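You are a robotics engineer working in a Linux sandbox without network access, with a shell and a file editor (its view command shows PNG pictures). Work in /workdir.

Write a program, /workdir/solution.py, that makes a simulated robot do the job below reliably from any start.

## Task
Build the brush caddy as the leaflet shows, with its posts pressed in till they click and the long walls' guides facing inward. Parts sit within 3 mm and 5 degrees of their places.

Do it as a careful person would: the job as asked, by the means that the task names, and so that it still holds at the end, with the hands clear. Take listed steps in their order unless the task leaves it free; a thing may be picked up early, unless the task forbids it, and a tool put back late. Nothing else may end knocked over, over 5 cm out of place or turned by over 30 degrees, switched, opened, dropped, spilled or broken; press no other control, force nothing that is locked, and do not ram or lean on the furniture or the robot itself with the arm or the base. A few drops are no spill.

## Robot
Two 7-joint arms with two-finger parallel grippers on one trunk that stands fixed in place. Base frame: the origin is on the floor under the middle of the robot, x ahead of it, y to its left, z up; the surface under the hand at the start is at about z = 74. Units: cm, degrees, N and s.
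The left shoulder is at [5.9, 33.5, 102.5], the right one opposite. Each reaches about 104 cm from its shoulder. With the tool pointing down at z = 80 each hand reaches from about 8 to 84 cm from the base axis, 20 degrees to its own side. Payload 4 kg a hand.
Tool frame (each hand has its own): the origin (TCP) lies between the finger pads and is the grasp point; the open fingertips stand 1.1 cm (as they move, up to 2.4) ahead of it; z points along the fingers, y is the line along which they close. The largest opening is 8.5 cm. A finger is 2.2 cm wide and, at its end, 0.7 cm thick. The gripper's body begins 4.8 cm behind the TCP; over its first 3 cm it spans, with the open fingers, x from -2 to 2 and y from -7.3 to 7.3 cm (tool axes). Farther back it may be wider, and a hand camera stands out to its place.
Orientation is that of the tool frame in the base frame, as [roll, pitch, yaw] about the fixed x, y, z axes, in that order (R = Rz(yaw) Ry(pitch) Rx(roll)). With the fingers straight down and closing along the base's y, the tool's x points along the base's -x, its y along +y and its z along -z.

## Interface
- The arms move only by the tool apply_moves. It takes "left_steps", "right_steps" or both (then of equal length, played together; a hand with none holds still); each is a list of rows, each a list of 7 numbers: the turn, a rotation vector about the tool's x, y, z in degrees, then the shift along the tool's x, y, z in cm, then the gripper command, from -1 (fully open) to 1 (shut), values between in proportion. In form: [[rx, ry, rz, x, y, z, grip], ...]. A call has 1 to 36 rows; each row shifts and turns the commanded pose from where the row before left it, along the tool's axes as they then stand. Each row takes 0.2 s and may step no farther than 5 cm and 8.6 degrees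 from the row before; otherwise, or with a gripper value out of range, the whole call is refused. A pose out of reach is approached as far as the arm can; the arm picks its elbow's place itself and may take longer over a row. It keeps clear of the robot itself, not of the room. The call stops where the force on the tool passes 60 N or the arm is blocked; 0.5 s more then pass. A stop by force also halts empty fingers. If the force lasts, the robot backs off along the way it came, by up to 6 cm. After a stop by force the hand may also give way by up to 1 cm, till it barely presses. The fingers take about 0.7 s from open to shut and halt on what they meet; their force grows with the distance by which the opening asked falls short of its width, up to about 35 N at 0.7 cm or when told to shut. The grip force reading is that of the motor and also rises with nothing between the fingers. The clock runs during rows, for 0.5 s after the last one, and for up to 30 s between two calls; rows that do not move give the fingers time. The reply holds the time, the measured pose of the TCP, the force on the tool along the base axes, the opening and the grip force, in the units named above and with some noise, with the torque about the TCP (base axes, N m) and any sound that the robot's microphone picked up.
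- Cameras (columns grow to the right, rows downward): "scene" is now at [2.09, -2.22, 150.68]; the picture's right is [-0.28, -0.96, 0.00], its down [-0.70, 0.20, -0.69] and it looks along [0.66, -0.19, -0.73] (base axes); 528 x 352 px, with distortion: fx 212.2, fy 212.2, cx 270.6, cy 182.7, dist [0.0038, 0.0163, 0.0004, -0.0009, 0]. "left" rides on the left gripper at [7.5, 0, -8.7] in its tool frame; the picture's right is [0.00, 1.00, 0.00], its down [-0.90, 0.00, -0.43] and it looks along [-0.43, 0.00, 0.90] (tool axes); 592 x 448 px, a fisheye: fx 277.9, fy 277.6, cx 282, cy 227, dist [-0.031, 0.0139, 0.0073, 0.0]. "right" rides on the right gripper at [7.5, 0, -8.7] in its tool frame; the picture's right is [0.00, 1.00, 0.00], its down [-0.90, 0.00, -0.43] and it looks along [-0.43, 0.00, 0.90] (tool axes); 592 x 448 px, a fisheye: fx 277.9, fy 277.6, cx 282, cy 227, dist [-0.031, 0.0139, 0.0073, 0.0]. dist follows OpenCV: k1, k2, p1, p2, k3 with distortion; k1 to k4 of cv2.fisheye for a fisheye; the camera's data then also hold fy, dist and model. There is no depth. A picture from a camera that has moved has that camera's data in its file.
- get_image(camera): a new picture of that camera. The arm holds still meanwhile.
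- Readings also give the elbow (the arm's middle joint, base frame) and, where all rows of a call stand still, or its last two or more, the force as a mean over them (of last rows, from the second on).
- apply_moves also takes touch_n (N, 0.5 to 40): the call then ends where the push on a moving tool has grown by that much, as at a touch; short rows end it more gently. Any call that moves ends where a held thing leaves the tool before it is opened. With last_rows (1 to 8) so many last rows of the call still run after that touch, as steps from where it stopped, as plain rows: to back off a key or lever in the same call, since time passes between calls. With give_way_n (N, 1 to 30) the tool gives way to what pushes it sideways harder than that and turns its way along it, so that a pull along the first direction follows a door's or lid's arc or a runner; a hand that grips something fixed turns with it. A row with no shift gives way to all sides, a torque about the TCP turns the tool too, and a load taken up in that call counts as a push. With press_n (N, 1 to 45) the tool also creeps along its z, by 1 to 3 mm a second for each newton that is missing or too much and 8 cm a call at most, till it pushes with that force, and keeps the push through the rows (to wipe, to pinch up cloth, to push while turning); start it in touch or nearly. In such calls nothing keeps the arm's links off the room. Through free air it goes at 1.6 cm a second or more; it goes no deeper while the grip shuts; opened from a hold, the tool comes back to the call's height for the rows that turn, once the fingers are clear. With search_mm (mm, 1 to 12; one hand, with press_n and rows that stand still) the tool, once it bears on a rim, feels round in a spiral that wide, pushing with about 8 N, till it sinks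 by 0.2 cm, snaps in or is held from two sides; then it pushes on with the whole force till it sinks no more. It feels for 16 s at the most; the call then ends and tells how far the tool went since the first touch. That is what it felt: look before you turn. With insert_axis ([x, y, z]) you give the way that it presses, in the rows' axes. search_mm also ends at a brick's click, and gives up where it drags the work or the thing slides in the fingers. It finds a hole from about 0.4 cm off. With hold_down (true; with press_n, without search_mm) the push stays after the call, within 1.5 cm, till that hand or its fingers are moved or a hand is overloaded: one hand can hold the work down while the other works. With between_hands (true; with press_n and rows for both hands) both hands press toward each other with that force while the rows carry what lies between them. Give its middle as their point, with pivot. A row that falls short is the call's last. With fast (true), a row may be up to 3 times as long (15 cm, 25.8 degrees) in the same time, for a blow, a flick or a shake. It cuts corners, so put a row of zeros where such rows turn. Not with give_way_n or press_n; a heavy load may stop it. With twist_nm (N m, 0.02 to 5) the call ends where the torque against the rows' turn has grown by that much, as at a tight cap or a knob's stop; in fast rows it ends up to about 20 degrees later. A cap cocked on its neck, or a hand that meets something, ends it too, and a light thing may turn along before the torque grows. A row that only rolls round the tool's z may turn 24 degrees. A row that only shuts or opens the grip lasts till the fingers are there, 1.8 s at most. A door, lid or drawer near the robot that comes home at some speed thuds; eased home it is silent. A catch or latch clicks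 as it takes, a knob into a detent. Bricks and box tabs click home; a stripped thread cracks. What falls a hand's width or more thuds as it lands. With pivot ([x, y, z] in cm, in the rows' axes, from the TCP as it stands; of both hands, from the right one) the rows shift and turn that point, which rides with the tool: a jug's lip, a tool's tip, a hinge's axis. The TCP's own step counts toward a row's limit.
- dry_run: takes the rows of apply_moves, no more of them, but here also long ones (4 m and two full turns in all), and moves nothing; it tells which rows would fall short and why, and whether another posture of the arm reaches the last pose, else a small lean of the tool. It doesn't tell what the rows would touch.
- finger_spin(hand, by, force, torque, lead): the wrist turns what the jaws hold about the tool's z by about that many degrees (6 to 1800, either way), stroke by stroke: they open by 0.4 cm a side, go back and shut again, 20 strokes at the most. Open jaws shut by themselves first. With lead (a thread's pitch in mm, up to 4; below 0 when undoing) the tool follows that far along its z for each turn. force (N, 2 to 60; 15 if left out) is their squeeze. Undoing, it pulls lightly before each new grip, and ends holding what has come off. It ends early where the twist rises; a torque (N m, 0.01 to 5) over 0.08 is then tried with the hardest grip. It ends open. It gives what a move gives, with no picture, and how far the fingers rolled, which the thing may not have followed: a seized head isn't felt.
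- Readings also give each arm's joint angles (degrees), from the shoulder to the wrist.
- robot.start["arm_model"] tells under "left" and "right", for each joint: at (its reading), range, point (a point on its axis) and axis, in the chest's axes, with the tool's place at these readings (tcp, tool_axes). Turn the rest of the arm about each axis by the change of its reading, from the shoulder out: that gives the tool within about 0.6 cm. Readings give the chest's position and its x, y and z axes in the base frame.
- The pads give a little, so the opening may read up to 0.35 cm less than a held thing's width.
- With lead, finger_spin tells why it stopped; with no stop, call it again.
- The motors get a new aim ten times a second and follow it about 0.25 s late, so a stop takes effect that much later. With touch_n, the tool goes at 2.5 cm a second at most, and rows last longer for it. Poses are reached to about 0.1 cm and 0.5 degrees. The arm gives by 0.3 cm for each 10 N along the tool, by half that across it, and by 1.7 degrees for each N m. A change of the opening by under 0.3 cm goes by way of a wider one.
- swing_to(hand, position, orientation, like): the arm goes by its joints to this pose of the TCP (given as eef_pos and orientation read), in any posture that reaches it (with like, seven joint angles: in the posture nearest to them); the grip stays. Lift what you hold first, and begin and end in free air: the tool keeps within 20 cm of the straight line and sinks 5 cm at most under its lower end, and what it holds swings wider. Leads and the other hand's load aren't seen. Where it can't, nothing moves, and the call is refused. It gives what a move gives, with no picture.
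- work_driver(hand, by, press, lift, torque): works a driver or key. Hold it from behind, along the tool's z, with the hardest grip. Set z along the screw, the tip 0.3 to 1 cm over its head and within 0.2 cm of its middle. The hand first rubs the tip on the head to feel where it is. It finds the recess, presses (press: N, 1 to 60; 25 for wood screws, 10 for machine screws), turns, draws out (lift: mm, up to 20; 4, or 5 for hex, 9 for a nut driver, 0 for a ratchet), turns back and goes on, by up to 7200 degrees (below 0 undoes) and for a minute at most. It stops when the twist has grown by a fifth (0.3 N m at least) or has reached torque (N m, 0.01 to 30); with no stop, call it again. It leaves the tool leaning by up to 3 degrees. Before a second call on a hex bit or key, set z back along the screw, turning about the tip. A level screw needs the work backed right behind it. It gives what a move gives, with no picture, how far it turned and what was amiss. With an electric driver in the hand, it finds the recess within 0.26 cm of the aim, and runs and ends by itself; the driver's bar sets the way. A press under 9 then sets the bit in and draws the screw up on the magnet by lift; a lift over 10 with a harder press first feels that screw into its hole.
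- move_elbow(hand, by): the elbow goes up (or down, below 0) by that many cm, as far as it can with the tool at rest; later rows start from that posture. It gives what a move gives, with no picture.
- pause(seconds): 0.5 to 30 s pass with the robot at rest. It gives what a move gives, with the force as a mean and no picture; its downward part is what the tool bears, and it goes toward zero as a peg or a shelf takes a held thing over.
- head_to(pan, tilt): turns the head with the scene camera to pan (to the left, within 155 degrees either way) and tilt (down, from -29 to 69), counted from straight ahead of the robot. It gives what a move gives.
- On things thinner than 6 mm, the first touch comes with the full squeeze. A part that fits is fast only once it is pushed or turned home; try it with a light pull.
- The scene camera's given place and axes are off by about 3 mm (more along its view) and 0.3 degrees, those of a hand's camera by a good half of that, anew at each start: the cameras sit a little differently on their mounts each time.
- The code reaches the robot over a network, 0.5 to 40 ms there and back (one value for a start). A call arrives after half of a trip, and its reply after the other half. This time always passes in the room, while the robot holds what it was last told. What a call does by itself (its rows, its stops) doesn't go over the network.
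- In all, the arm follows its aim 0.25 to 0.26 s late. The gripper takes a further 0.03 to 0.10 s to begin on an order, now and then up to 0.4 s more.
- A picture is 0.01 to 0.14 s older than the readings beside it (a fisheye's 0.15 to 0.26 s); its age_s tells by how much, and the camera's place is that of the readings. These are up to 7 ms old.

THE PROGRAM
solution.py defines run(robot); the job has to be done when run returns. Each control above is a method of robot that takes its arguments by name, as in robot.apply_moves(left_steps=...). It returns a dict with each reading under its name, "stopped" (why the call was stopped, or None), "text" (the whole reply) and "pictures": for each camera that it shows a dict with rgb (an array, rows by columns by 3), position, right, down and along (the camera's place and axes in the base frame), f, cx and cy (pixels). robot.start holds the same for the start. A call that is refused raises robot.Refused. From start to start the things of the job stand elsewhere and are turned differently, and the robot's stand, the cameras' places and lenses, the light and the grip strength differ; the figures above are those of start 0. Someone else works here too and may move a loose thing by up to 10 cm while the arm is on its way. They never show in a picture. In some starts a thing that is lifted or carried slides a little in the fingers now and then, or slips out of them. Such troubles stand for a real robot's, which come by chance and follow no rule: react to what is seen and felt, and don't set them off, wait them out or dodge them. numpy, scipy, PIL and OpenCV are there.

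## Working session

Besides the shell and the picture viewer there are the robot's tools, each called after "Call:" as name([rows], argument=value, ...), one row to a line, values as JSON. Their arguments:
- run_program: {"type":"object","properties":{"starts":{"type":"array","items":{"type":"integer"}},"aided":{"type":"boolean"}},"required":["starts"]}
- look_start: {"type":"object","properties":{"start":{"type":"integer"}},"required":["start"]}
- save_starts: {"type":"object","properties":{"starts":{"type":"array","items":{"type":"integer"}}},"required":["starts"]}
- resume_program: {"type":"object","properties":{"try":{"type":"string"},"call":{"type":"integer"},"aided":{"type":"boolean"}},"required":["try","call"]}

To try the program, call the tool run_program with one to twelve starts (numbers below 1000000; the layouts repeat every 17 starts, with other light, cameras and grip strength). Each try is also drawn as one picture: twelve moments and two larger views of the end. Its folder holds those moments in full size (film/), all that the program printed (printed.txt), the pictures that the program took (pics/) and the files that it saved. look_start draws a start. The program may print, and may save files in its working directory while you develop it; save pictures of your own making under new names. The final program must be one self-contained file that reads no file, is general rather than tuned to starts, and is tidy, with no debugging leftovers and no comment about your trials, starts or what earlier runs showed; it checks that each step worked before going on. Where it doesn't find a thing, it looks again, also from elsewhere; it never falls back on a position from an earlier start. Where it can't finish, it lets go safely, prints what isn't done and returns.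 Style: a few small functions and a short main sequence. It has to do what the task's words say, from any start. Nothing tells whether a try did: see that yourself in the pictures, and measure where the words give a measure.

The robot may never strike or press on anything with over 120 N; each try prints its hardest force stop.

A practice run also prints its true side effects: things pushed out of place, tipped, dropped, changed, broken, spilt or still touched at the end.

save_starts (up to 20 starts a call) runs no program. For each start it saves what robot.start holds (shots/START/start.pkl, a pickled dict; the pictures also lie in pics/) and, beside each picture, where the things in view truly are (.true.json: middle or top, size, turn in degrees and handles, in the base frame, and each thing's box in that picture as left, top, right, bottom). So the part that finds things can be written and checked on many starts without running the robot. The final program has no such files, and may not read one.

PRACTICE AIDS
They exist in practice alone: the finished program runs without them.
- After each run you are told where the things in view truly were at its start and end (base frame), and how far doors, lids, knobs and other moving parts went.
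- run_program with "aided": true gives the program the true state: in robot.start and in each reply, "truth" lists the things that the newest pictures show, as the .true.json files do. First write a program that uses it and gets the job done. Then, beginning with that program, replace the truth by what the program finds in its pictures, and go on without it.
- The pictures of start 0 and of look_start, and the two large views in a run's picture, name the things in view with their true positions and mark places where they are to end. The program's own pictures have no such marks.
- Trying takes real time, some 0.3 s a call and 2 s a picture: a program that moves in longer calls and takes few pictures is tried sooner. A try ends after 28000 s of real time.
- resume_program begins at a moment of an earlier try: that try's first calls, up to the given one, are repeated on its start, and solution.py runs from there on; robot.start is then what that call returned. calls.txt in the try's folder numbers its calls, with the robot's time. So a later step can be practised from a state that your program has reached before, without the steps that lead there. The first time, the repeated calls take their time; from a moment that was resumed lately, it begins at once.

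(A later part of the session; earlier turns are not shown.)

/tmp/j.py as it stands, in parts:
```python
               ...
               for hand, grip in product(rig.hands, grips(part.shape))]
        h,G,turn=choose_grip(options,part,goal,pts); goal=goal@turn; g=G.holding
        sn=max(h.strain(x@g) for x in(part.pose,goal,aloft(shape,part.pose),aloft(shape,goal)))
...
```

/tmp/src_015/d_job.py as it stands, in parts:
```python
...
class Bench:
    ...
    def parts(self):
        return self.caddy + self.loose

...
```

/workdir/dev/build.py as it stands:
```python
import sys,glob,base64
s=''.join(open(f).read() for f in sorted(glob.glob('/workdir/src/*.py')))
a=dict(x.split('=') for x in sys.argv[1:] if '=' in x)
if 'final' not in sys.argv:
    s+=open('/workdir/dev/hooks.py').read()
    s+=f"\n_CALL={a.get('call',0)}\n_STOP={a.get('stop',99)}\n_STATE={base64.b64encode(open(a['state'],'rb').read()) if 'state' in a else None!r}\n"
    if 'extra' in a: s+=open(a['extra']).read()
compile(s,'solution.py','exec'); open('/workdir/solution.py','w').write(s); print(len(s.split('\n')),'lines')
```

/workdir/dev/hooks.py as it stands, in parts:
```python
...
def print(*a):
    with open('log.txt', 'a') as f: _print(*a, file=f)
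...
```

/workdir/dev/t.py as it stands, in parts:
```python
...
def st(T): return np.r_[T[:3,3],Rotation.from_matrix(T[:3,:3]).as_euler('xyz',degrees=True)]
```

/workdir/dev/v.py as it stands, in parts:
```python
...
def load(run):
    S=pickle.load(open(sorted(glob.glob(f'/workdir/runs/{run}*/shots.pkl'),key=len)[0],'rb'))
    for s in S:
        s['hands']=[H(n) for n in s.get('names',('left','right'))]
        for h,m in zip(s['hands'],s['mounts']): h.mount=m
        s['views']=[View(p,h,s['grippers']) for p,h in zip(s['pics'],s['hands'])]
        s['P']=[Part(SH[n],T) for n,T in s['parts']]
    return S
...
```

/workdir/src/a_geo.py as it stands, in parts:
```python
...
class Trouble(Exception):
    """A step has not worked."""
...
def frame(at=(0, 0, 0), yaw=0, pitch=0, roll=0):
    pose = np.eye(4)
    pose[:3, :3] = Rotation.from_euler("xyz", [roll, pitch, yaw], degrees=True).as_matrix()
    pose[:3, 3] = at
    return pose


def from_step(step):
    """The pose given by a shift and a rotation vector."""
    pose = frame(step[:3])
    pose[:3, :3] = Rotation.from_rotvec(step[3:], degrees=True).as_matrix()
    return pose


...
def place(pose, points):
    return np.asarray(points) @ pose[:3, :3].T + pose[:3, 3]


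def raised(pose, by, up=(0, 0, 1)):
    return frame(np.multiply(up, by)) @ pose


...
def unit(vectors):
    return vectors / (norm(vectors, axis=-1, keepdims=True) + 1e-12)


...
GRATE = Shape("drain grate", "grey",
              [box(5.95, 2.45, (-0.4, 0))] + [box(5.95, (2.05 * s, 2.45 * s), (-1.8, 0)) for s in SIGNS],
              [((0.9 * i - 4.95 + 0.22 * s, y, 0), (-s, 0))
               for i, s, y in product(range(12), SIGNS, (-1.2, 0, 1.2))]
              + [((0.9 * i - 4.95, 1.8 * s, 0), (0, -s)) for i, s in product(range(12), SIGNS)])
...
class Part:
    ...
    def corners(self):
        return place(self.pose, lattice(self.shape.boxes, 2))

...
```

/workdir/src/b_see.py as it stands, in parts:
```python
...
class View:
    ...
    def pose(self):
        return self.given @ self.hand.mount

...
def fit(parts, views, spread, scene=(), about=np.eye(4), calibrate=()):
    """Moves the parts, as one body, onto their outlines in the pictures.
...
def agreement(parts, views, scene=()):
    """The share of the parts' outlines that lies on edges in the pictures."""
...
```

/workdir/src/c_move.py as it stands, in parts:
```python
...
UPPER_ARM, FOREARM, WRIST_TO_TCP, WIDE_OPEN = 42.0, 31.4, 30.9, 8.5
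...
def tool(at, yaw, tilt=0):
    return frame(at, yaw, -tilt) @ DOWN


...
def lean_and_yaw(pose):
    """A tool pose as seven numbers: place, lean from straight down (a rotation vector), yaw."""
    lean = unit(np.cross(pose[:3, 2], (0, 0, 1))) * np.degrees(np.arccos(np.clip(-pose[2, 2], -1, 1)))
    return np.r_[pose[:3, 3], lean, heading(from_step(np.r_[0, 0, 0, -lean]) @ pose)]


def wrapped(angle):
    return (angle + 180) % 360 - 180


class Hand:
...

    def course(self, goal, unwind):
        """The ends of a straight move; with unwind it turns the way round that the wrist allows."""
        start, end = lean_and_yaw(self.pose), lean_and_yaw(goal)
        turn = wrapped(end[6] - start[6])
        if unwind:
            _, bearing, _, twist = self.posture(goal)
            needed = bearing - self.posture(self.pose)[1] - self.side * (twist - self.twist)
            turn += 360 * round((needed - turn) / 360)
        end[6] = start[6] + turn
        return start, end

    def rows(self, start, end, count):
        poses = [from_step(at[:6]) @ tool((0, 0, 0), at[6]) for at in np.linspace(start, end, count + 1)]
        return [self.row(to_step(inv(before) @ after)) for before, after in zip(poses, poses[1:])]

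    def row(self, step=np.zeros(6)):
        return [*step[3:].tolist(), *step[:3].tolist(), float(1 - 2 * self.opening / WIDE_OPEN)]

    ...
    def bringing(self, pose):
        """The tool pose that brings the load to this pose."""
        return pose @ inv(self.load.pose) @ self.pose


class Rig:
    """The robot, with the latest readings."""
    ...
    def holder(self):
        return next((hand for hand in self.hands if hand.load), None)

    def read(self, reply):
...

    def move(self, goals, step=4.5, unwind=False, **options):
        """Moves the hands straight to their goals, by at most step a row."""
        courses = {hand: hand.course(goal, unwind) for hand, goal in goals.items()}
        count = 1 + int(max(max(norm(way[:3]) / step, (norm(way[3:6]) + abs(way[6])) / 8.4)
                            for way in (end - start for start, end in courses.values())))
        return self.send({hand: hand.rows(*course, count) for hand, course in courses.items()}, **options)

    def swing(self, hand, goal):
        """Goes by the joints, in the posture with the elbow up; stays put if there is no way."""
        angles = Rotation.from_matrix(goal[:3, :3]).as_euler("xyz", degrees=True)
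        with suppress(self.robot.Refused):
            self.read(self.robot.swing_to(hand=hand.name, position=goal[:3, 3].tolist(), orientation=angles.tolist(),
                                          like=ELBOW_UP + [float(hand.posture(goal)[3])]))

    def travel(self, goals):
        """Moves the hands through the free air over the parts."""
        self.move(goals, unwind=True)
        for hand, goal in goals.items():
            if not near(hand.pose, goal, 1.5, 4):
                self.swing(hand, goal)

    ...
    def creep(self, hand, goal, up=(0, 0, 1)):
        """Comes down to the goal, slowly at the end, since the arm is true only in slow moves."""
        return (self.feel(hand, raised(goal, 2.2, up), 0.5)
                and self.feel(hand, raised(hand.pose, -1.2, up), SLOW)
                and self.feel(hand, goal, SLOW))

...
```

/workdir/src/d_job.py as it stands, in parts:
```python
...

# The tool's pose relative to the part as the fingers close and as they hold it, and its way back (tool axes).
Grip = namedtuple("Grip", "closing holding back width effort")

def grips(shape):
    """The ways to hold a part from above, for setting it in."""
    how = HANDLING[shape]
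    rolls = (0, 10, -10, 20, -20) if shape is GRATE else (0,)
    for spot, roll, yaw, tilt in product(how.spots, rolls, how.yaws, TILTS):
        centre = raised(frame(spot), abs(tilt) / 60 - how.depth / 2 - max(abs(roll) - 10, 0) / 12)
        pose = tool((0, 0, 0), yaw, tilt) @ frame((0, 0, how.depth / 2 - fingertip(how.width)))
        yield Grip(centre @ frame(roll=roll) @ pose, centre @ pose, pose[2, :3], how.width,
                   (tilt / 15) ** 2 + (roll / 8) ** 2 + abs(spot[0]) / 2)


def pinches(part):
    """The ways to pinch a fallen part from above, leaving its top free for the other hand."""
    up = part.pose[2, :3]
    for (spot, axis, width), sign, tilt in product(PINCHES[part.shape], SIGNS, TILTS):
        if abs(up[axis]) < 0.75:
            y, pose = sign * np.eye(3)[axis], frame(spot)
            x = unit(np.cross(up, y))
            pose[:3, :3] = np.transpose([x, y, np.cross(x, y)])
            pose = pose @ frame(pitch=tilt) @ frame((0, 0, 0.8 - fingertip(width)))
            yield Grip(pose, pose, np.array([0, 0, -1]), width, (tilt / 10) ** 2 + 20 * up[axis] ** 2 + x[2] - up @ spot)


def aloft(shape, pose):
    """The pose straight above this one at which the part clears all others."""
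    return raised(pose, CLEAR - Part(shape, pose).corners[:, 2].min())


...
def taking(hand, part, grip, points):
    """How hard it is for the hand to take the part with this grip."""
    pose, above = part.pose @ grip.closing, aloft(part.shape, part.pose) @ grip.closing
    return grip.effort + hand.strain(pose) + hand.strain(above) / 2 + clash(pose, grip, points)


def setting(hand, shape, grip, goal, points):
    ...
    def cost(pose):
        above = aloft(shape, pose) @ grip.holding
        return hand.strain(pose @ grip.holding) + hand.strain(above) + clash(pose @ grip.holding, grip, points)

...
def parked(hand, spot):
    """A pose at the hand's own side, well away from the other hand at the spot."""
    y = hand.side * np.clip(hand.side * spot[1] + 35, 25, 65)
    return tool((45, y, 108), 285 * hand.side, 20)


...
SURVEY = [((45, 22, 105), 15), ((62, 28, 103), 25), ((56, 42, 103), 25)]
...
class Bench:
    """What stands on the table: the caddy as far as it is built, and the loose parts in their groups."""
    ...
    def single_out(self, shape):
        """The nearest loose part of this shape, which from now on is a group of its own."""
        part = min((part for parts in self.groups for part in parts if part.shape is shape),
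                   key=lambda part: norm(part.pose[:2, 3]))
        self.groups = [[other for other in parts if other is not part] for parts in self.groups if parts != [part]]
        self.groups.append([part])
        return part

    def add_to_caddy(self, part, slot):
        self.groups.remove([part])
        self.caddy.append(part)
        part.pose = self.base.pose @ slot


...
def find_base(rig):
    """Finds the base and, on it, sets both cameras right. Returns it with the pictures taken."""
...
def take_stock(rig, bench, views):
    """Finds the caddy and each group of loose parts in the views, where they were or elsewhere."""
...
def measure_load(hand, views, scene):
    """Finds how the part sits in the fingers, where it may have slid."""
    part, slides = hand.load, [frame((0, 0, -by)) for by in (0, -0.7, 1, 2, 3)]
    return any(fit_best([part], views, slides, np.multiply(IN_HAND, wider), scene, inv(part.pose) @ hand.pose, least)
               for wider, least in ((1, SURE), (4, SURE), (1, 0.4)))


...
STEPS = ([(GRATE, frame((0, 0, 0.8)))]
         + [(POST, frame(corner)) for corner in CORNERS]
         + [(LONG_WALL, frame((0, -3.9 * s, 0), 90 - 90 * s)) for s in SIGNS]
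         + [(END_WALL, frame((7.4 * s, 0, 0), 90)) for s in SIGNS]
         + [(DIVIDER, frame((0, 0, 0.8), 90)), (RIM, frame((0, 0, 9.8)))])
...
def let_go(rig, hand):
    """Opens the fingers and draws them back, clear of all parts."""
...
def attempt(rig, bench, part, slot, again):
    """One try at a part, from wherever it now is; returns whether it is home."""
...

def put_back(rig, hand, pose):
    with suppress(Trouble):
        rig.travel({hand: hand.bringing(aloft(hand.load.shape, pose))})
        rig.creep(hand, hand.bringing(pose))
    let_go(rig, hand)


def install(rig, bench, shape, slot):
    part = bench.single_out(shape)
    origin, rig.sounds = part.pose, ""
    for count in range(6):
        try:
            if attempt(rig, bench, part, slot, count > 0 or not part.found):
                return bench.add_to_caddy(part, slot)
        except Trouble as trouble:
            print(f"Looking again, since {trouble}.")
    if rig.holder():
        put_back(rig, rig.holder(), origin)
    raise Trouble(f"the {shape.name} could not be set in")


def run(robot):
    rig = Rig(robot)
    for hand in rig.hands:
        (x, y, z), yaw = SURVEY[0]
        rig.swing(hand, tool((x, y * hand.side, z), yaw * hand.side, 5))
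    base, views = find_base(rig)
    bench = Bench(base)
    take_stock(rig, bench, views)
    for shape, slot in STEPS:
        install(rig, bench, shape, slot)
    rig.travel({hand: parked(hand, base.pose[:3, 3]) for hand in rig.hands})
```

View /tmp/o.png

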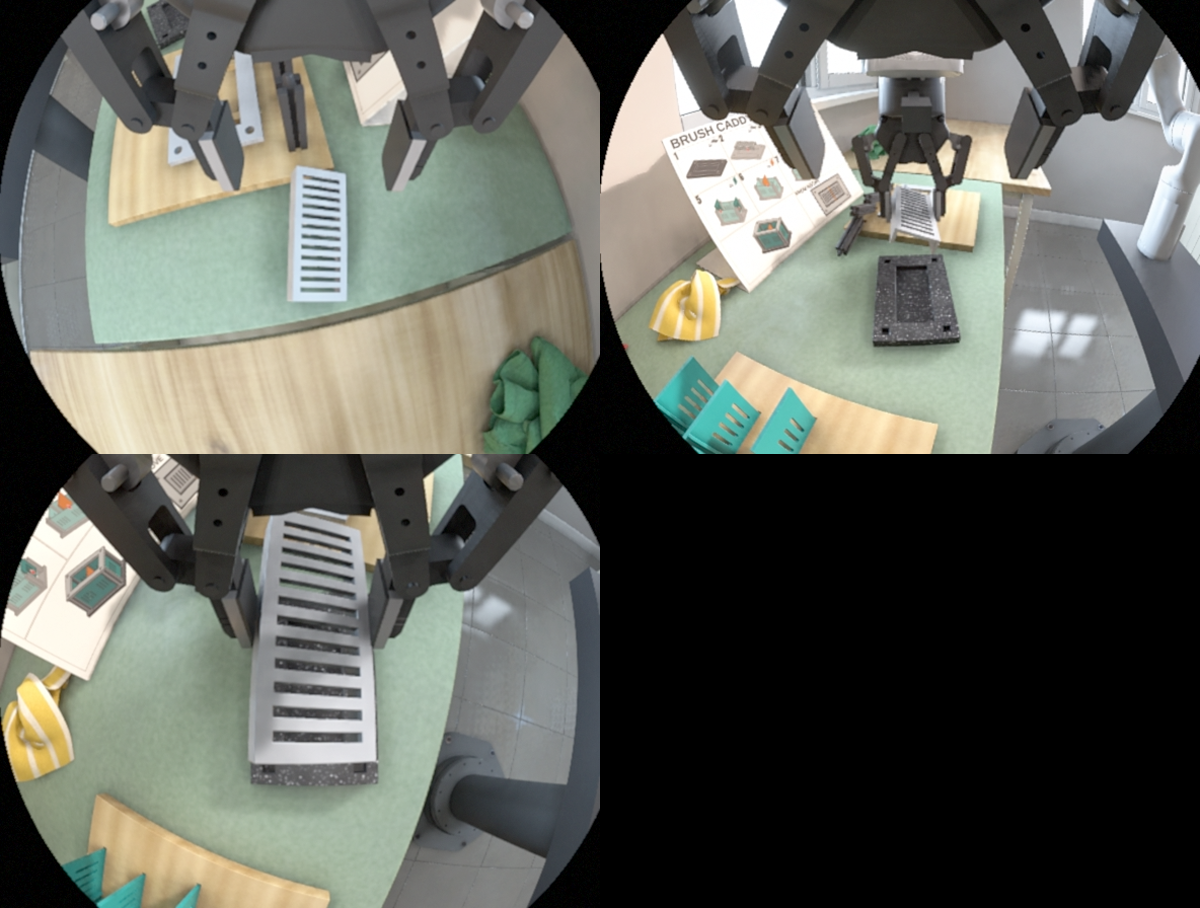

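```bash
cd /workdir && cat > /tmp/a.py <<'EOF'
exec(open('/workdir/dev/v.py').read())
S=load('018_start3'); s=S[5]
g=[p for p in s['P'] if p.shape is GRATE][0]; print(st(g.pose)); g0=g.pose
hand=s['grippers'][1][0]; print(st(hand))
for roll in (-20,-10,0,10,20):
  for sp in ((0.3,0.05,0.4,1,2.5,0.3),(0.5,0.3,0.5,5,5,2)):
    p=Part(GRATE,g0@frame((0,0,-.9))@frame(roll=roll)@frame((0,0,.9)))
    fit([p],s['views'],sp,set(s['P'])-{g},inv(p.pose)@hand)
    print(roll,st(p.pose),agreement([p],s['views'],set(s['P'])-{g}),p.corners[:,2].min())
EOF
python3 /tmp/a.py
```

```text
[ 58.62  -9.43  89.12   0.1    0.1  -72.22]
[ 58.7   -9.68  89.43 179.9  -12.1  107.8 ]
-20 [ 58.93  -9.22  89.16 -19.47   1.46 -72.16] 0.3465846 86.49881642923063
-20 [ 59.02  -9.2   89.1  -22.56   2.13 -72.04] 0.34928805 86.2817871486719
-10 [ 58.75  -9.27  89.1   -9.46  -0.08 -72.35] 0.44086415 86.91755552848812
-10 [ 58.75  -9.27  89.11  -8.96  -0.18 -72.32] 0.44781017 86.92836303361578
0 [ 58.64  -9.32  89.03   0.08   1.11 -72.19] 0.49957266 87.11302056994103
0 [ 58.69  -9.29  89.08  -2.27   0.73 -71.85] 0.47013125 87.10788587466519
10 [ 58.53  -9.33  89.05  11.86   1.32 -72.51] 0.5238165 86.643563050339
10 [ 58.36  -9.38  89.01  19.77   0.51 -72.3 ] 0.7704734 86.43610822872583
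20 [ 58.36  -9.38  89.01  20.16   0.53 -72.3 ] 0.76626724 86.42305205183084
20 [ 58.36  -9.38  89.01  19.94   0.53 -72.3 ] 0.7666221 86.4303446113264
```

```bash
cd /workdir && python3 - <<'EOF'
import re
def sub(f,a,b,n=1):
    s=open(f).read(); assert s.count(a)>=1,(f,a); 
    if n==1: assert s.count(a)==1,(f,a,s.count(a))
    open(f,'w').write(s.replace(a,b))
c='src/c_move.py'; d='src/d_job.py'
sub(c,'''    def course(self, goal, unwind):
        """The ends of a straight move; with unwind it turns the way round that the wrist allows."""
        start, end = lean_and_yaw(self.pose), lean_and_yaw(goal)
        turn = wrapped(end[6] - start[6])
        if unwind:''','''    def higher(self, pose):
        """A pose a little higher that takes no more reach."""
        span = place(pose, (0, 0, -WRIST_TO_TCP)) - self.shoulder
        return raised(pose, 4.2, unit(np.cross(span, np.cross((0, 0, 1), span))))

    def course(self, goal, far):
        """The ends of a move; a far one turns the way round that the wrist allows."""
        start, end = lean_and_yaw(self.pose), lean_and_yaw(goal)
        turn = wrapped(end[6] - start[6])
        if far:''')
sub(c,'''    def rows(self, start, end, count):
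        poses = [from_step(at[:6]) @ tool((0, 0, 0), at[6]) for at in np.linspace(start, end, count + 1)]
''','''    def rows(self, start, end, count, far):
        poses = [from_step(at[:6]) @ tool((0, 0, 0), at[6]) for at in np.linspace(start, end, count + 1)]
        if far:
            poses = [poses[0], *map(self.higher, poses), poses[-1]]
''')
sub(c,'''    def move(self, goals, step=4.5, unwind=False, **options):
        """Moves the hands straight to their goals, by at most step a row."""
        courses = {hand: hand.course(goal, unwind) for hand, goal in goals.items()}''','''    def move(self, goals, step=4.0, far=False, **options):
        """Moves the hands to their goals, by at most step a row: straight, or if far in a flat arch."""
        courses = {hand: hand.course(goal, far) for hand, goal in goals.items()}''')
sub(c,"hand.rows(*course, count) for","hand.rows(*course, count, far) for")
sub(c,"self.move(goals, unwind=True)","self.move(goals, far=True)")
sub(d,'''# The tool's pose relative to the part as the fingers close and as they hold it, and its way back (tool axes).
Grip = namedtuple("Grip", "closing holding back width effort")''','''# The tool's pose relative to the part, and its way back in its own axes.
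Grip = namedtuple("Grip", "pose back width effort")''')
sub(d,'''        yield Grip(centre @ frame(roll=roll) @ pose, centre @ pose, pose[2, :3], how.width,
                   (tilt / 15) ** 2 + (roll / 8) ** 2 + abs(spot[0]) / 2)''','''        yield Grip(centre @ frame(roll=roll) @ pose, pose[2, :3], how.width,
                   (tilt / 15) ** 2 + (roll / 8) ** 2 + abs(spot[0]) / 2)''')
sub(d,"yield Grip(pose, pose, np","yield Grip(pose, np")
sub(d,"grip.closing","grip.pose",0); sub(d,"grip.holding","grip.pose",0)
sub('dev/hooks.py',"grip.closing","grip.pose",0)
sub(d,'''    """Finds how the part sits in the fingers, where it may have slid."""
    part, slides = hand.load, [frame((0, 0, -by)) for by in (0, -0.7, 1, 2, 3)]
''','''    """Finds how the part sits in the fingers, where it may have slid or rolled."""
    part, slides = hand.load, [frame((0, 0, -by)) for by in (0, -0.7, 1, 2, 3)]
    if part.shape is GRATE:
        slides += [hand.pose @ frame(roll=roll) @ inv(hand.pose) for roll in (-20, -10, 10, 20)]
''')
EOF
grep -n "pose @ grip.pose" src/d_job.py | head -20; sed -i 's/G.holding/G.pose/' /tmp/j.py; python3 dev/build.py
```

```text
75:    pose, above = part.pose @ grip.pose, aloft(part.shape, part.pose) @ grip.pose
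83:        return hand.strain(pose @ grip.pose) + hand.strain(above) + clash(pose @ grip.pose, grip, points)
107:    return min(poses, key=lambda pose: cost(giver, giver.bringing(pose)) + cost(taker, pose @ grip.pose))
303:    goal, hand.grip = part.pose @ grip.pose, grip
347:    options = [(grip.effort + clash(part.pose @ grip.pose, grip, gripper), taker, grip) for grip in grips(part.shape)]
351:    rig.travel({giver: giver.bringing(pose), taker: pose @ grip.pose @ frame(14 * grip.back)})
1150 lines
```

```bash
cd /workdir && python3 - <<'EOF'
def sub(f,a,b,n=1):
    s=open(f).read(); assert s.count(a)>=1,(f,a); 
    if n==1: assert s.count(a)==1,(f,a,s.count(a))
    open(f,'w').write(s.replace(a,b))
c='src/c_move.py'; d='src/d_job.py'
s=open(d).read(); i=s.index('def put_back(')
s=s[:i]+'''def put_back(rig, hand, pose):
    """Sets the load down where it was taken from."""
    with suppress(Trouble):
        rig.travel({hand: hand.bringing(aloft(hand.load.shape, pose))})
        rig.creep(hand, hand.bringing(pose))
    let_go(rig, hand)


def install(rig, bench, shape, slot):
    """Sets a part of this shape into the slot, looking again after whatever goes wrong."""
    part = bench.single_out(shape)
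    origin, rig.sounds = part.pose, ""
    for count in range(6):
        try:
            if attempt(rig, bench, part, slot, count > 0 or not part.found):
                return bench.add_to_caddy(part, slot)
        except (Trouble, rig.robot.Refused) as trouble:
            print(f"Looking again, since {trouble}.")
    if rig.holder():
        put_back(rig, rig.holder(), origin)
    raise Trouble(f"the {shape.name} could not be set in")


def get_ready(rig):
    """Brings both arms into a working posture and finds all the parts."""
    (x, y, z), yaw = SURVEY[0]
    for hand in rig.hands:
        rig.swing(hand, tool((x, y * hand.side, z), yaw * hand.side, 5))
    base, views = find_base(rig)
    bench = Bench(base)
    take_stock(rig, bench, views)
    return bench


def run(robot):
    rig, to_do = Rig(robot), list(STEPS)
    try:
        bench = get_ready(rig)
        while to_do:
            install(rig, bench, *to_do[0])
            del to_do[0]
        print("The caddy is built.")
    except Trouble as trouble:
        print(f"Stopped, since {trouble}. Not set in:", ", ".join(shape.name for shape, _ in to_do))
    rig.travel({hand: parked(hand, (0, 0)) for hand in rig.hands})
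'''
open(d,'w').write(s)
EOF
python3 dev/build.py
```

```text
1163 lines
```

Call:
run_program(starts=[20,31,26,28])

```text
start 20: the program ran to its end; ended at 535 s after 291 calls; force stops 0; side effects: none; picture: runs/019_start20/film.png
truly, at the start (base frame, cm): caddy base middle [58.6, -9.5, 74.8], turned 108.0 degrees; drain grate middle [74.0, -54.6, 75.7], turned 77.0 degrees; long wall panel middle [74.2, 22.0, 78.9], turned -90.0 degrees; end wall panel middle [63.0, 27.8, 78.9], turned -90.0 degrees; long wall panel middle [68.7, 22.0, 78.9], turned -90.0 degrees; end wall panel middle [63.0, 16.2, 78.9], turned -90.0 degrees; dividing panel middle [56.5, 22.0, 78.4], turned -90.0 degrees; top rim middle [65.8, -36.0, 77.0], turned -90.0 degrees; corner post middle [74.0, -27.0, 80.2], turned -90.0 degrees; corner post middle [74.0, -33.0, 80.2], turned -90.0 degrees; corner post middle [74.0, -39.0, 80.2], turned -90.0 degrees; corner post middle [74.0, -45.0, 80.2], turned -90.0 degrees; panel rack middle [64.0, 22.0, 74.9], turned -90.0 degrees
truly, at the end (base frame, cm): caddy base middle [58.0, -10.0, 74.8], turned 104.0 degrees; drain grate middle [58.0, -10.0, 75.5], turned 105.0 degrees; long wall panel middle [61.6, -9.1, 79.9], turned -76.0 degrees; end wall panel middle [56.2, -2.8, 79.9], turned -166.0 degrees; long wall panel middle [54.5, -10.9, 79.9], turned 104.0 degrees; end wall panel middle [59.8, -17.2, 79.9], turned 14.0 degrees; dividing panel middle [57.9, -10.0, 80.2], turned 14.0 degrees; top rim middle [58.0, -10.0, 85.0], turned -75.0 degrees; corner post middle [63.6, -16.2, 80.2], turned -76.0 degrees; corner post middle [56.0, -18.1, 80.2], turned -76.0 degrees; corner post middle [59.9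, -1.9, 80.2], turned 14.0 degrees; corner post middle [52.4, -3.8, 80.2], turned -166.0 degrees; post block middle [64.0, -36.0, 75.3], turned -90.0 degrees; panel rack middle [64.0, 22.0, 74.9], turned -90.0 degrees

start 31: the program ran to its end; ended at 543 s after 293 calls; force stops 0; side effects: none; picture: runs/019_start31/film.png
truly, at the start (base frame, cm): caddy base middle [60.4, -3.9, 74.8], turned 178.0 degrees; drain grate middle [42.5, 4.2, 74.9], turned 167.0 degrees; long wall panel middle [64.2, 32.0, 78.9], turned -90.0 degrees; end wall panel middle [53.0, 37.8, 78.9], turned -90.0 degrees; long wall panel middle [58.7, 32.0, 78.9], turned -90.0 degrees; end wall panel middle [53.0, 26.2, 78.9], turned -90.0 degrees; dividing panel middle [46.5, 32.0, 78.4], turned -90.0 degrees; top rim middle [52.6, -26.2, 77.0], turned -87.0 degrees; corner post middle [60.2, -16.7, 80.2], turned -87.0 degrees; corner post middle [60.6, -22.7, 80.2], turned -87.0 degrees; corner post middle [60.9, -28.7, 80.2], turned -87.0 degrees; corner post middle [61.3, -34.7, 80.2], turned -87.0 degrees; panel rack middle [54.0, 32.0, 74.9], turned -90.0 degrees; post block middle [50.8, -26.3, 75.3], turned -87.0 degrees; caddy leaflet middle [83.1, -12.8, 87.3], turned -87.0 degrees
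truly, at the end (base frame, cm): caddy base middle [60.5, -3.9, 74.8], turned 178.0 degrees; drain grate middle [60.5, -3.9, 75.5], turned -2.0 degrees; long wall panel middle [60.7, -0.3, 79.9], turned -2.0 degrees; end wall panel middle [53.2, -3.6, 79.9], turned -92.0 degrees; long wall panel middle [60.5, -7.6, 79.9], turned 178.0 degrees; end wall panel middle [68.0, -4.2, 79.9], turned 88.0 degrees; dividing panel middle [60.6, -4.1, 80.2], turned -92.0 degrees; top rim middle [60.4, -3.9, 85.0], turned 179.0 degrees; corner post middle [68.0, -0.2, 80.2], turned 178.0 degrees; corner post middle [67.8, -8.0, 80.2], turned -1.0 degrees; corner post middle [53.2, 0.2, 80.2], turned -91.0 degrees; corner post middle [53.0, -7.6, 80.2], turned -91.0 degrees; panel rack middle [54.0, 32.0, 74.9], turned -90.0 degrees; post block middle [50.8, -26.3, 75.3], turned -87.0 degrees

start 26: the program ran to its end; ended at 568 s after 305 calls; force stops 0; side effects: none; picture: runs/019_start26/film.png
truly, at the start (base frame, cm): caddy base middle [66.0, 8.0, 74.8], turned -90.0 degrees; drain grate middle [53.7, 8.3, 74.9], turned 179.0 degrees; long wall panel middle [73.5, 38.4, 78.9], turned -88.0 degrees; end wall panel middle [62.1, 43.7, 78.9], turned -88.0 degrees; long wall panel middle [68.0, 38.1, 78.9], turned -88.0 degrees; end wall panel middle [62.5, 32.1, 78.9], turned -88.0 degrees; dividing panel middle [55.8, 37.6, 78.4], turned -88.0 degrees; top rim middle [66.9, -18.1, 77.0], turned -96.0 degrees; corner post middle [76.1, -10.1, 80.2], turned -96.0 degrees; corner post middle [75.4, -16.0, 80.2], turned -96.0 degrees; corner post middle [74.7, -22.0, 80.2], turned -96.0 degrees; corner post middle [74.1, -28.0, 80.2], turned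 -96.0 degrees; panel rack middle [63.3, 37.9, 74.9], turned -88.0 degrees; post block middle [65.1, -17.9, 75.3], turned -96.0 degrees
truly, at the end (base frame, cm): caddy base middle [65.9, 8.0, 74.8], turned -90.0 degrees; drain grate middle [65.9, 8.1, 75.5], turned 90.0 degrees; long wall panel middle [69.5, 8.0, 79.9], turned -90.0 degrees; end wall panel middle [65.9, 15.5, 79.9], turned 0.0 degrees; long wall panel middle [62.2, 8.0, 79.9], turned 90.0 degrees; end wall panel middle [66.0, 0.6, 79.9], turned -180.0 degrees; dividing panel middle [65.9, 8.1, 80.2], turned 180.0 degrees; top rim middle [66.0, 8.0, 85.0], turned -90.0 degrees; corner post middle [69.8, 0.6, 80.2], turned -90.0 degrees; corner post middle [62.0, 0.6, 80.2], turned -91.0 degrees; corner post middle [69.8, 15.4, 80.2], turned -180.0 degrees; corner post middle [62.0, 15.4, 80.2], turned -90.0 degrees; panel rack middle [63.4, 37.9, 74.9], turned -88.0 degrees; post block middle [65.1, -17.9, 75.3], turned -96.0 degrees

start 28: the program ran to its end; ended at 558 s after 302 calls; force stops 0; side effects: none; picture: runs/019_start28/film.png
truly, at the start (base frame, cm): caddy base middle [57.7, 0.0, 74.8], turned -79.0 degrees; drain grate middle [49.0, -2.9, 75.7], turned 81.0 degrees; long wall panel middle [68.0, 28.1, 78.9], turned -89.0 degrees; end wall panel middle [56.7, 33.8, 78.9], turned -89.0 degrees; long wall panel middle [62.5, 28.0, 78.9], turned -89.0 degrees; end wall panel middle [56.8, 22.2, 78.9], turned -89.0 degrees; dividing panel middle [50.3, 27.9, 78.4], turned -89.0 degrees; top rim middle [58.9, -29.1, 77.0], turned -90.0 degrees; corner post middle [67.1, -20.1, 80.2], turned -90.0 degrees; corner post middle [67.1, -26.1, 80.2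], turned -90.0 degrees; corner post middle [67.1, -32.1, 80.2], turned -90.0 degrees; corner post middle [67.2, -38.1, 80.2], turned -90.0 degrees; post block middle [57.1, -29.1, 75.3], turned -90.0 degrees; panel rack middle [57.8, 28.0, 74.9], turned -89.0 degrees; caddy leaflet middle [86.6, -20.1, 87.3], turned -91.0 degrees
truly, at the end (base frame, cm): caddy base middle [57.8, 0.0, 74.8], turned -79.0 degrees; drain grate middle [57.9, -0.1, 75.5], turned -79.0 degrees; long wall panel middle [61.5, 0.6, 79.9], turned -79.0 degrees; end wall panel middle [56.5, 7.2, 79.9], turned -169.0 degrees; long wall panel middle [54.3, -0.8, 79.9], turned 101.0 degrees; end wall panel middle [59.3, -7.3, 79.9], turned 11.0 degrees; dividing panel middle [57.8, -0.1, 80.2], turned 11.0 degrees; top rim middle [57.9, -0.1, 85.0], turned 101.0 degrees; corner post middle [63.1, -6.6, 80.2], turned -79.0 degrees; corner post middle [55.4, -8.0, 80.2], turned -79.0 degrees; corner post middle [60.2, 8.0, 80.2], turned 11.0 degrees; corner post middle [52.6, 6.5, 80.2], turned -79.0 degrees; post block middle [57.1, -29.2, 75.3], turned -90.0 degrees; panel rack middle [57.8, 28.0, 74.9], turned -89.0 degrees
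```

```bash
cd /workdir; ls runs/019_start20; for r in 20 31 26 28; do echo "== $r"; grep -E "STEP|placed|down|Looking|pop|thud|built|Stopped|swing" runs/019_start$r/log.txt | tail -n +3 | cut -c1-120 | sed -E 's/STEP ([0-9]+).*/\n\1/; s/down \[ *([^ ]+) +([^ ]+) +([^ ]+).*/d(\1,\2,\3)/; s/placed (\w+) \[ *([^ ]+) +([^ ]+) +([^ ]+).*/\1(\2,\3,\4)/' | tr '\n' ' ' | sed 's/  */ /g'; echo; done
```

```text
calls.txt
film
film.png
log.txt
pics
printed.txt
shots.pkl
solution.py
state0.pkl
state1.pkl
state10.pkl
state2.pkl
state3.pkl
state4.pkl
state5.pkl
state6.pkl
state7.pkl
state8.pkl
state9.pkl
== 20
 0 d(-0.03,-0.05,1.82) True(-0.02,-0.,0.07) 1 d(-0.09,0.,0.23) 2 d(-0.05,-0.06,0.27) 3 d(-0.04,-0.,0.37) 4 d(0.02,-0.02,0.19) 5 d(0.,0.09,0.08) True(-0.01,0.01,0.15) 6 d(0.04,0.06,0.01) True(0.,-0.03,0.14) 7 d(0.02,0.02,0.) True(0.,-0.07,0.05) 8 d(0.05,0.08,-0.01) True(-0.,0.02,-0.06) 9 d(0.04,-0.,-0.05) True(0.01,0.01,0.03) 10 d(-0.02,0.,0.1) True(0.02,0.03,0.07) The caddy is built. 
== 31
 0 d(-0.08,0.03,0.41) True(0.05,-0.,0.08) 1 d(-0.,0.03,0.34) 2 d(-0.04,0.03,0.26) 3 d(-0.01,-0.01,0.13) 4 d(0.,-0.02,0.24) 5 d(0.1,0.04,0.17) True(0.13,0.09,0.08) 6 d(-0.1,0.13,0.1) True(0.03,0.08,0.02) 7 d(0.06,0.06,0.09) True(-0.04,-0.04,0.1) 8 d(0.08,-0.02,0.06) True(-0.02,-0.02,0.1) 9 d(0.12,0.11,0.09) True(0.01,-0.02,0.26) 10 d(0.05,-0.01,0.1) True(-0.07,0.02,0.02) The caddy is built. 
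== 26
 0 d(-0.03,0.07,0.47) True(-0.03,-0.04,0.04) 1 d(0.,-0.03,0.22) 2 d(-0.12,-0.04,0.19) 3 d(0.01,-0.04,0.27) 4 d(0.03,0.02,0.27) 5 d(0.06,-0.03,0.04) True(0.11,0.02,0.15) 6 d(0.03,0.01,0.03) True(-0.06,0.02,0.19) 7 d(0.04,0.03,0.02) True(0.,0.,0.04) 8 d(0.09,0.02,0.13) True(-0.05,-0.,0.02) 9 d(-0.26,0.12,7.86) d(-0.03,-0.04,0.06) True(-0.04,0.01,0.14) 10 d(-0.,0.02,0.02) True(0.,0.03,0.04) The caddy is built. 
== 28
 0 d(0.01,0.01,0.53) True(0.06,0.04,0.03) 1 d(0.01,-0.06,0.95) d(-0.09,0.1,0.2) 2 d(-0.06,0.09,0.19) 3 d(0.06,-0.02,0.21) 4 d(-0.03,-0.,0.24) 5 d(-0.07,0.09,0.14) True(-0.06,0.01,0.18) 6 d(-0.04,-0.04,0.06) True(-0.07,0.01,0.13) 7 d(0.,0.04,0.03) True(-0.01,-0.01,0.02) 8 d(0.09,-0.02,-0.02) True(-0.,-0.02,-0.05) 9 d(-0.06,-0.,0.47) True(0.,-0.02,0.09) 10 d(0.04,-0.03,0.06) True(-0.02,0.02,0.05) The caddy is built. 
```

```bash
cd /workdir && cat > dev/sum.sh <<'EOF'
#!/bin/bash
for r in /workdir/runs/$1*; do echo "== $(basename $r)"; grep -E "STEP|placed|down|Looking|pop|thud|built|Stopped|swing|Error|DROP" $r/log.txt | tail -n +3 | cut -c1-120 | sed -E 's/STEP ([0-9]+).*/|\1/; s/down \[ *([^ ]+) +([^ ]+) +([^ ]+).*/d\3/; s/placed (.)\w+ \[ *([^ ]+) +([^ ]+) +([^ ]+).*/\1\4/' | tr '\n' ' ' | sed 's/  */ /g'; echo; done
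EOF
chmod +x dev/sum.sh; sed -n '/STEP 0/,/STEP 1/p' runs/019_start20/log.txt | cut -c1-200
```

```text
STEP 0 drain grate after call 18
   #19 t73.8 apply [30, 30]  l [44.65, 25.14, 107.98] F[1.1, -0.4, -0.3] w8.52 r [73.23, -58.35, 90.34] F[0.0, -1.3, 0.4] w6.59   
   look 4 (#21)
  best drain grate 1 True 0.85 [ 74.33 -54.69  76.75  17.9   -0.74  76.93] [0.85] 0.1
  grip right [ -3.68   0.51   0.16  20.41 -11.27 175.84] 4.9 [ 70.13 -15.38  72.91  84.86]
   #22 t76.2 apply [3]  r [72.75, -58.27, 82.5] F[0.6, 0.3, -0.3] w6.66   
   #23 t78.9 apply [7] {'touch_n': 6} r [72.87, -58.2, 78.99] F[0.1, 0.5, -0.6] w6.57   
   #24 t81.1 apply [8] {'touch_n': 6} r [73.0, -58.21, 77.79] F[0.1, -0.8, -0.3] w6.57   
   #25 t82.8 apply [6] {'touch_n': 6} r [73.11, -58.21, 76.98] F[0.4, -0.1, 0.1] w6.57   
   #26 t84.2 apply [1]  r [73.07, -58.23, 76.98] F[0.1, -0.2, -0.9] w5.13   
   #27 t85.5 apply [3]  r [73.24, -58.17, 79.55] F[-0.4, 0.1, -0.5] w5.13   
   #28 t86.8 apply [4]  r [73.08, -58.17, 90.01] F[-0.1, -0.6, -1.2] w5.13   
   #29 t91.2 apply [14, 14]  l [54.0, 7.99, 100.96] F[-0.9, 0.1, -0.5] w8.52 r [59.46, -13.25, 89.18] F[-0.2, -0.2, 0.2] w5.13   
   look 5 (#32)
  best drain grate 9 True 0.68 [ 58.85  -9.55  88.8    2.71   0.96 107.16] [0.54 0.8 ] 1.6
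  best base 1 True 0.9 [ 58.64  -9.53  75.55   0.    -0.   -72.27] [0.91 0.71] 0.1
   #33 t94.8 apply [1]  r [59.32, -13.3, 89.36] F[-0.1, 0.1, -0.3] w5.13   
   #34 t99.1 apply [19] {'touch_n': 6} r [59.2, -13.17, 80.12] F[-0.8, 0.0, -0.2] w5.13   
   #35 t101.4 apply [9] {'touch_n': 6} r [59.25, -13.24, 79.04] F[-1.1, 0.0, -0.1] w5.13   
   #36 t103.5 apply [8] {'touch_n': 6} r [59.34, -13.25, 78.46] F[0.7, 1.6, 0.8] w5.13 stopped in row 8 (right hand): the force on the tool changed by as muc  
down [-0.03 -0.05  1.82  0.08 -0.08  0.18]
   #37 t104.6 apply [1]  r [59.38, -13.26, 78.47] F[2.3, 0.0, 0.5] w6.63   
   #38 t105.9 apply [4]  r [57.73, -13.85, 82.73] F[0.3, 0.4, -0.1] w6.63   
   #39 t107.2 apply [3]  r [54.68, -14.94, 89.99] F[0.3, 0.2, 0.0] w8.51   
   look 6 (#42)
  best base 1 True 0.88 [ 57.83  -9.9   75.55  -0.     0.   -76.49] [0.9  0.77] 0.1
  best drain grate 2 True 0.94 [ 57.82  -9.88  76.42  -0.04   0.06 -75.76] [0.91 0.93] 0.3
placed True [-0.02 -0.    0.07 -0.04  0.06  0.72]
STEP 1 post after call 42
```

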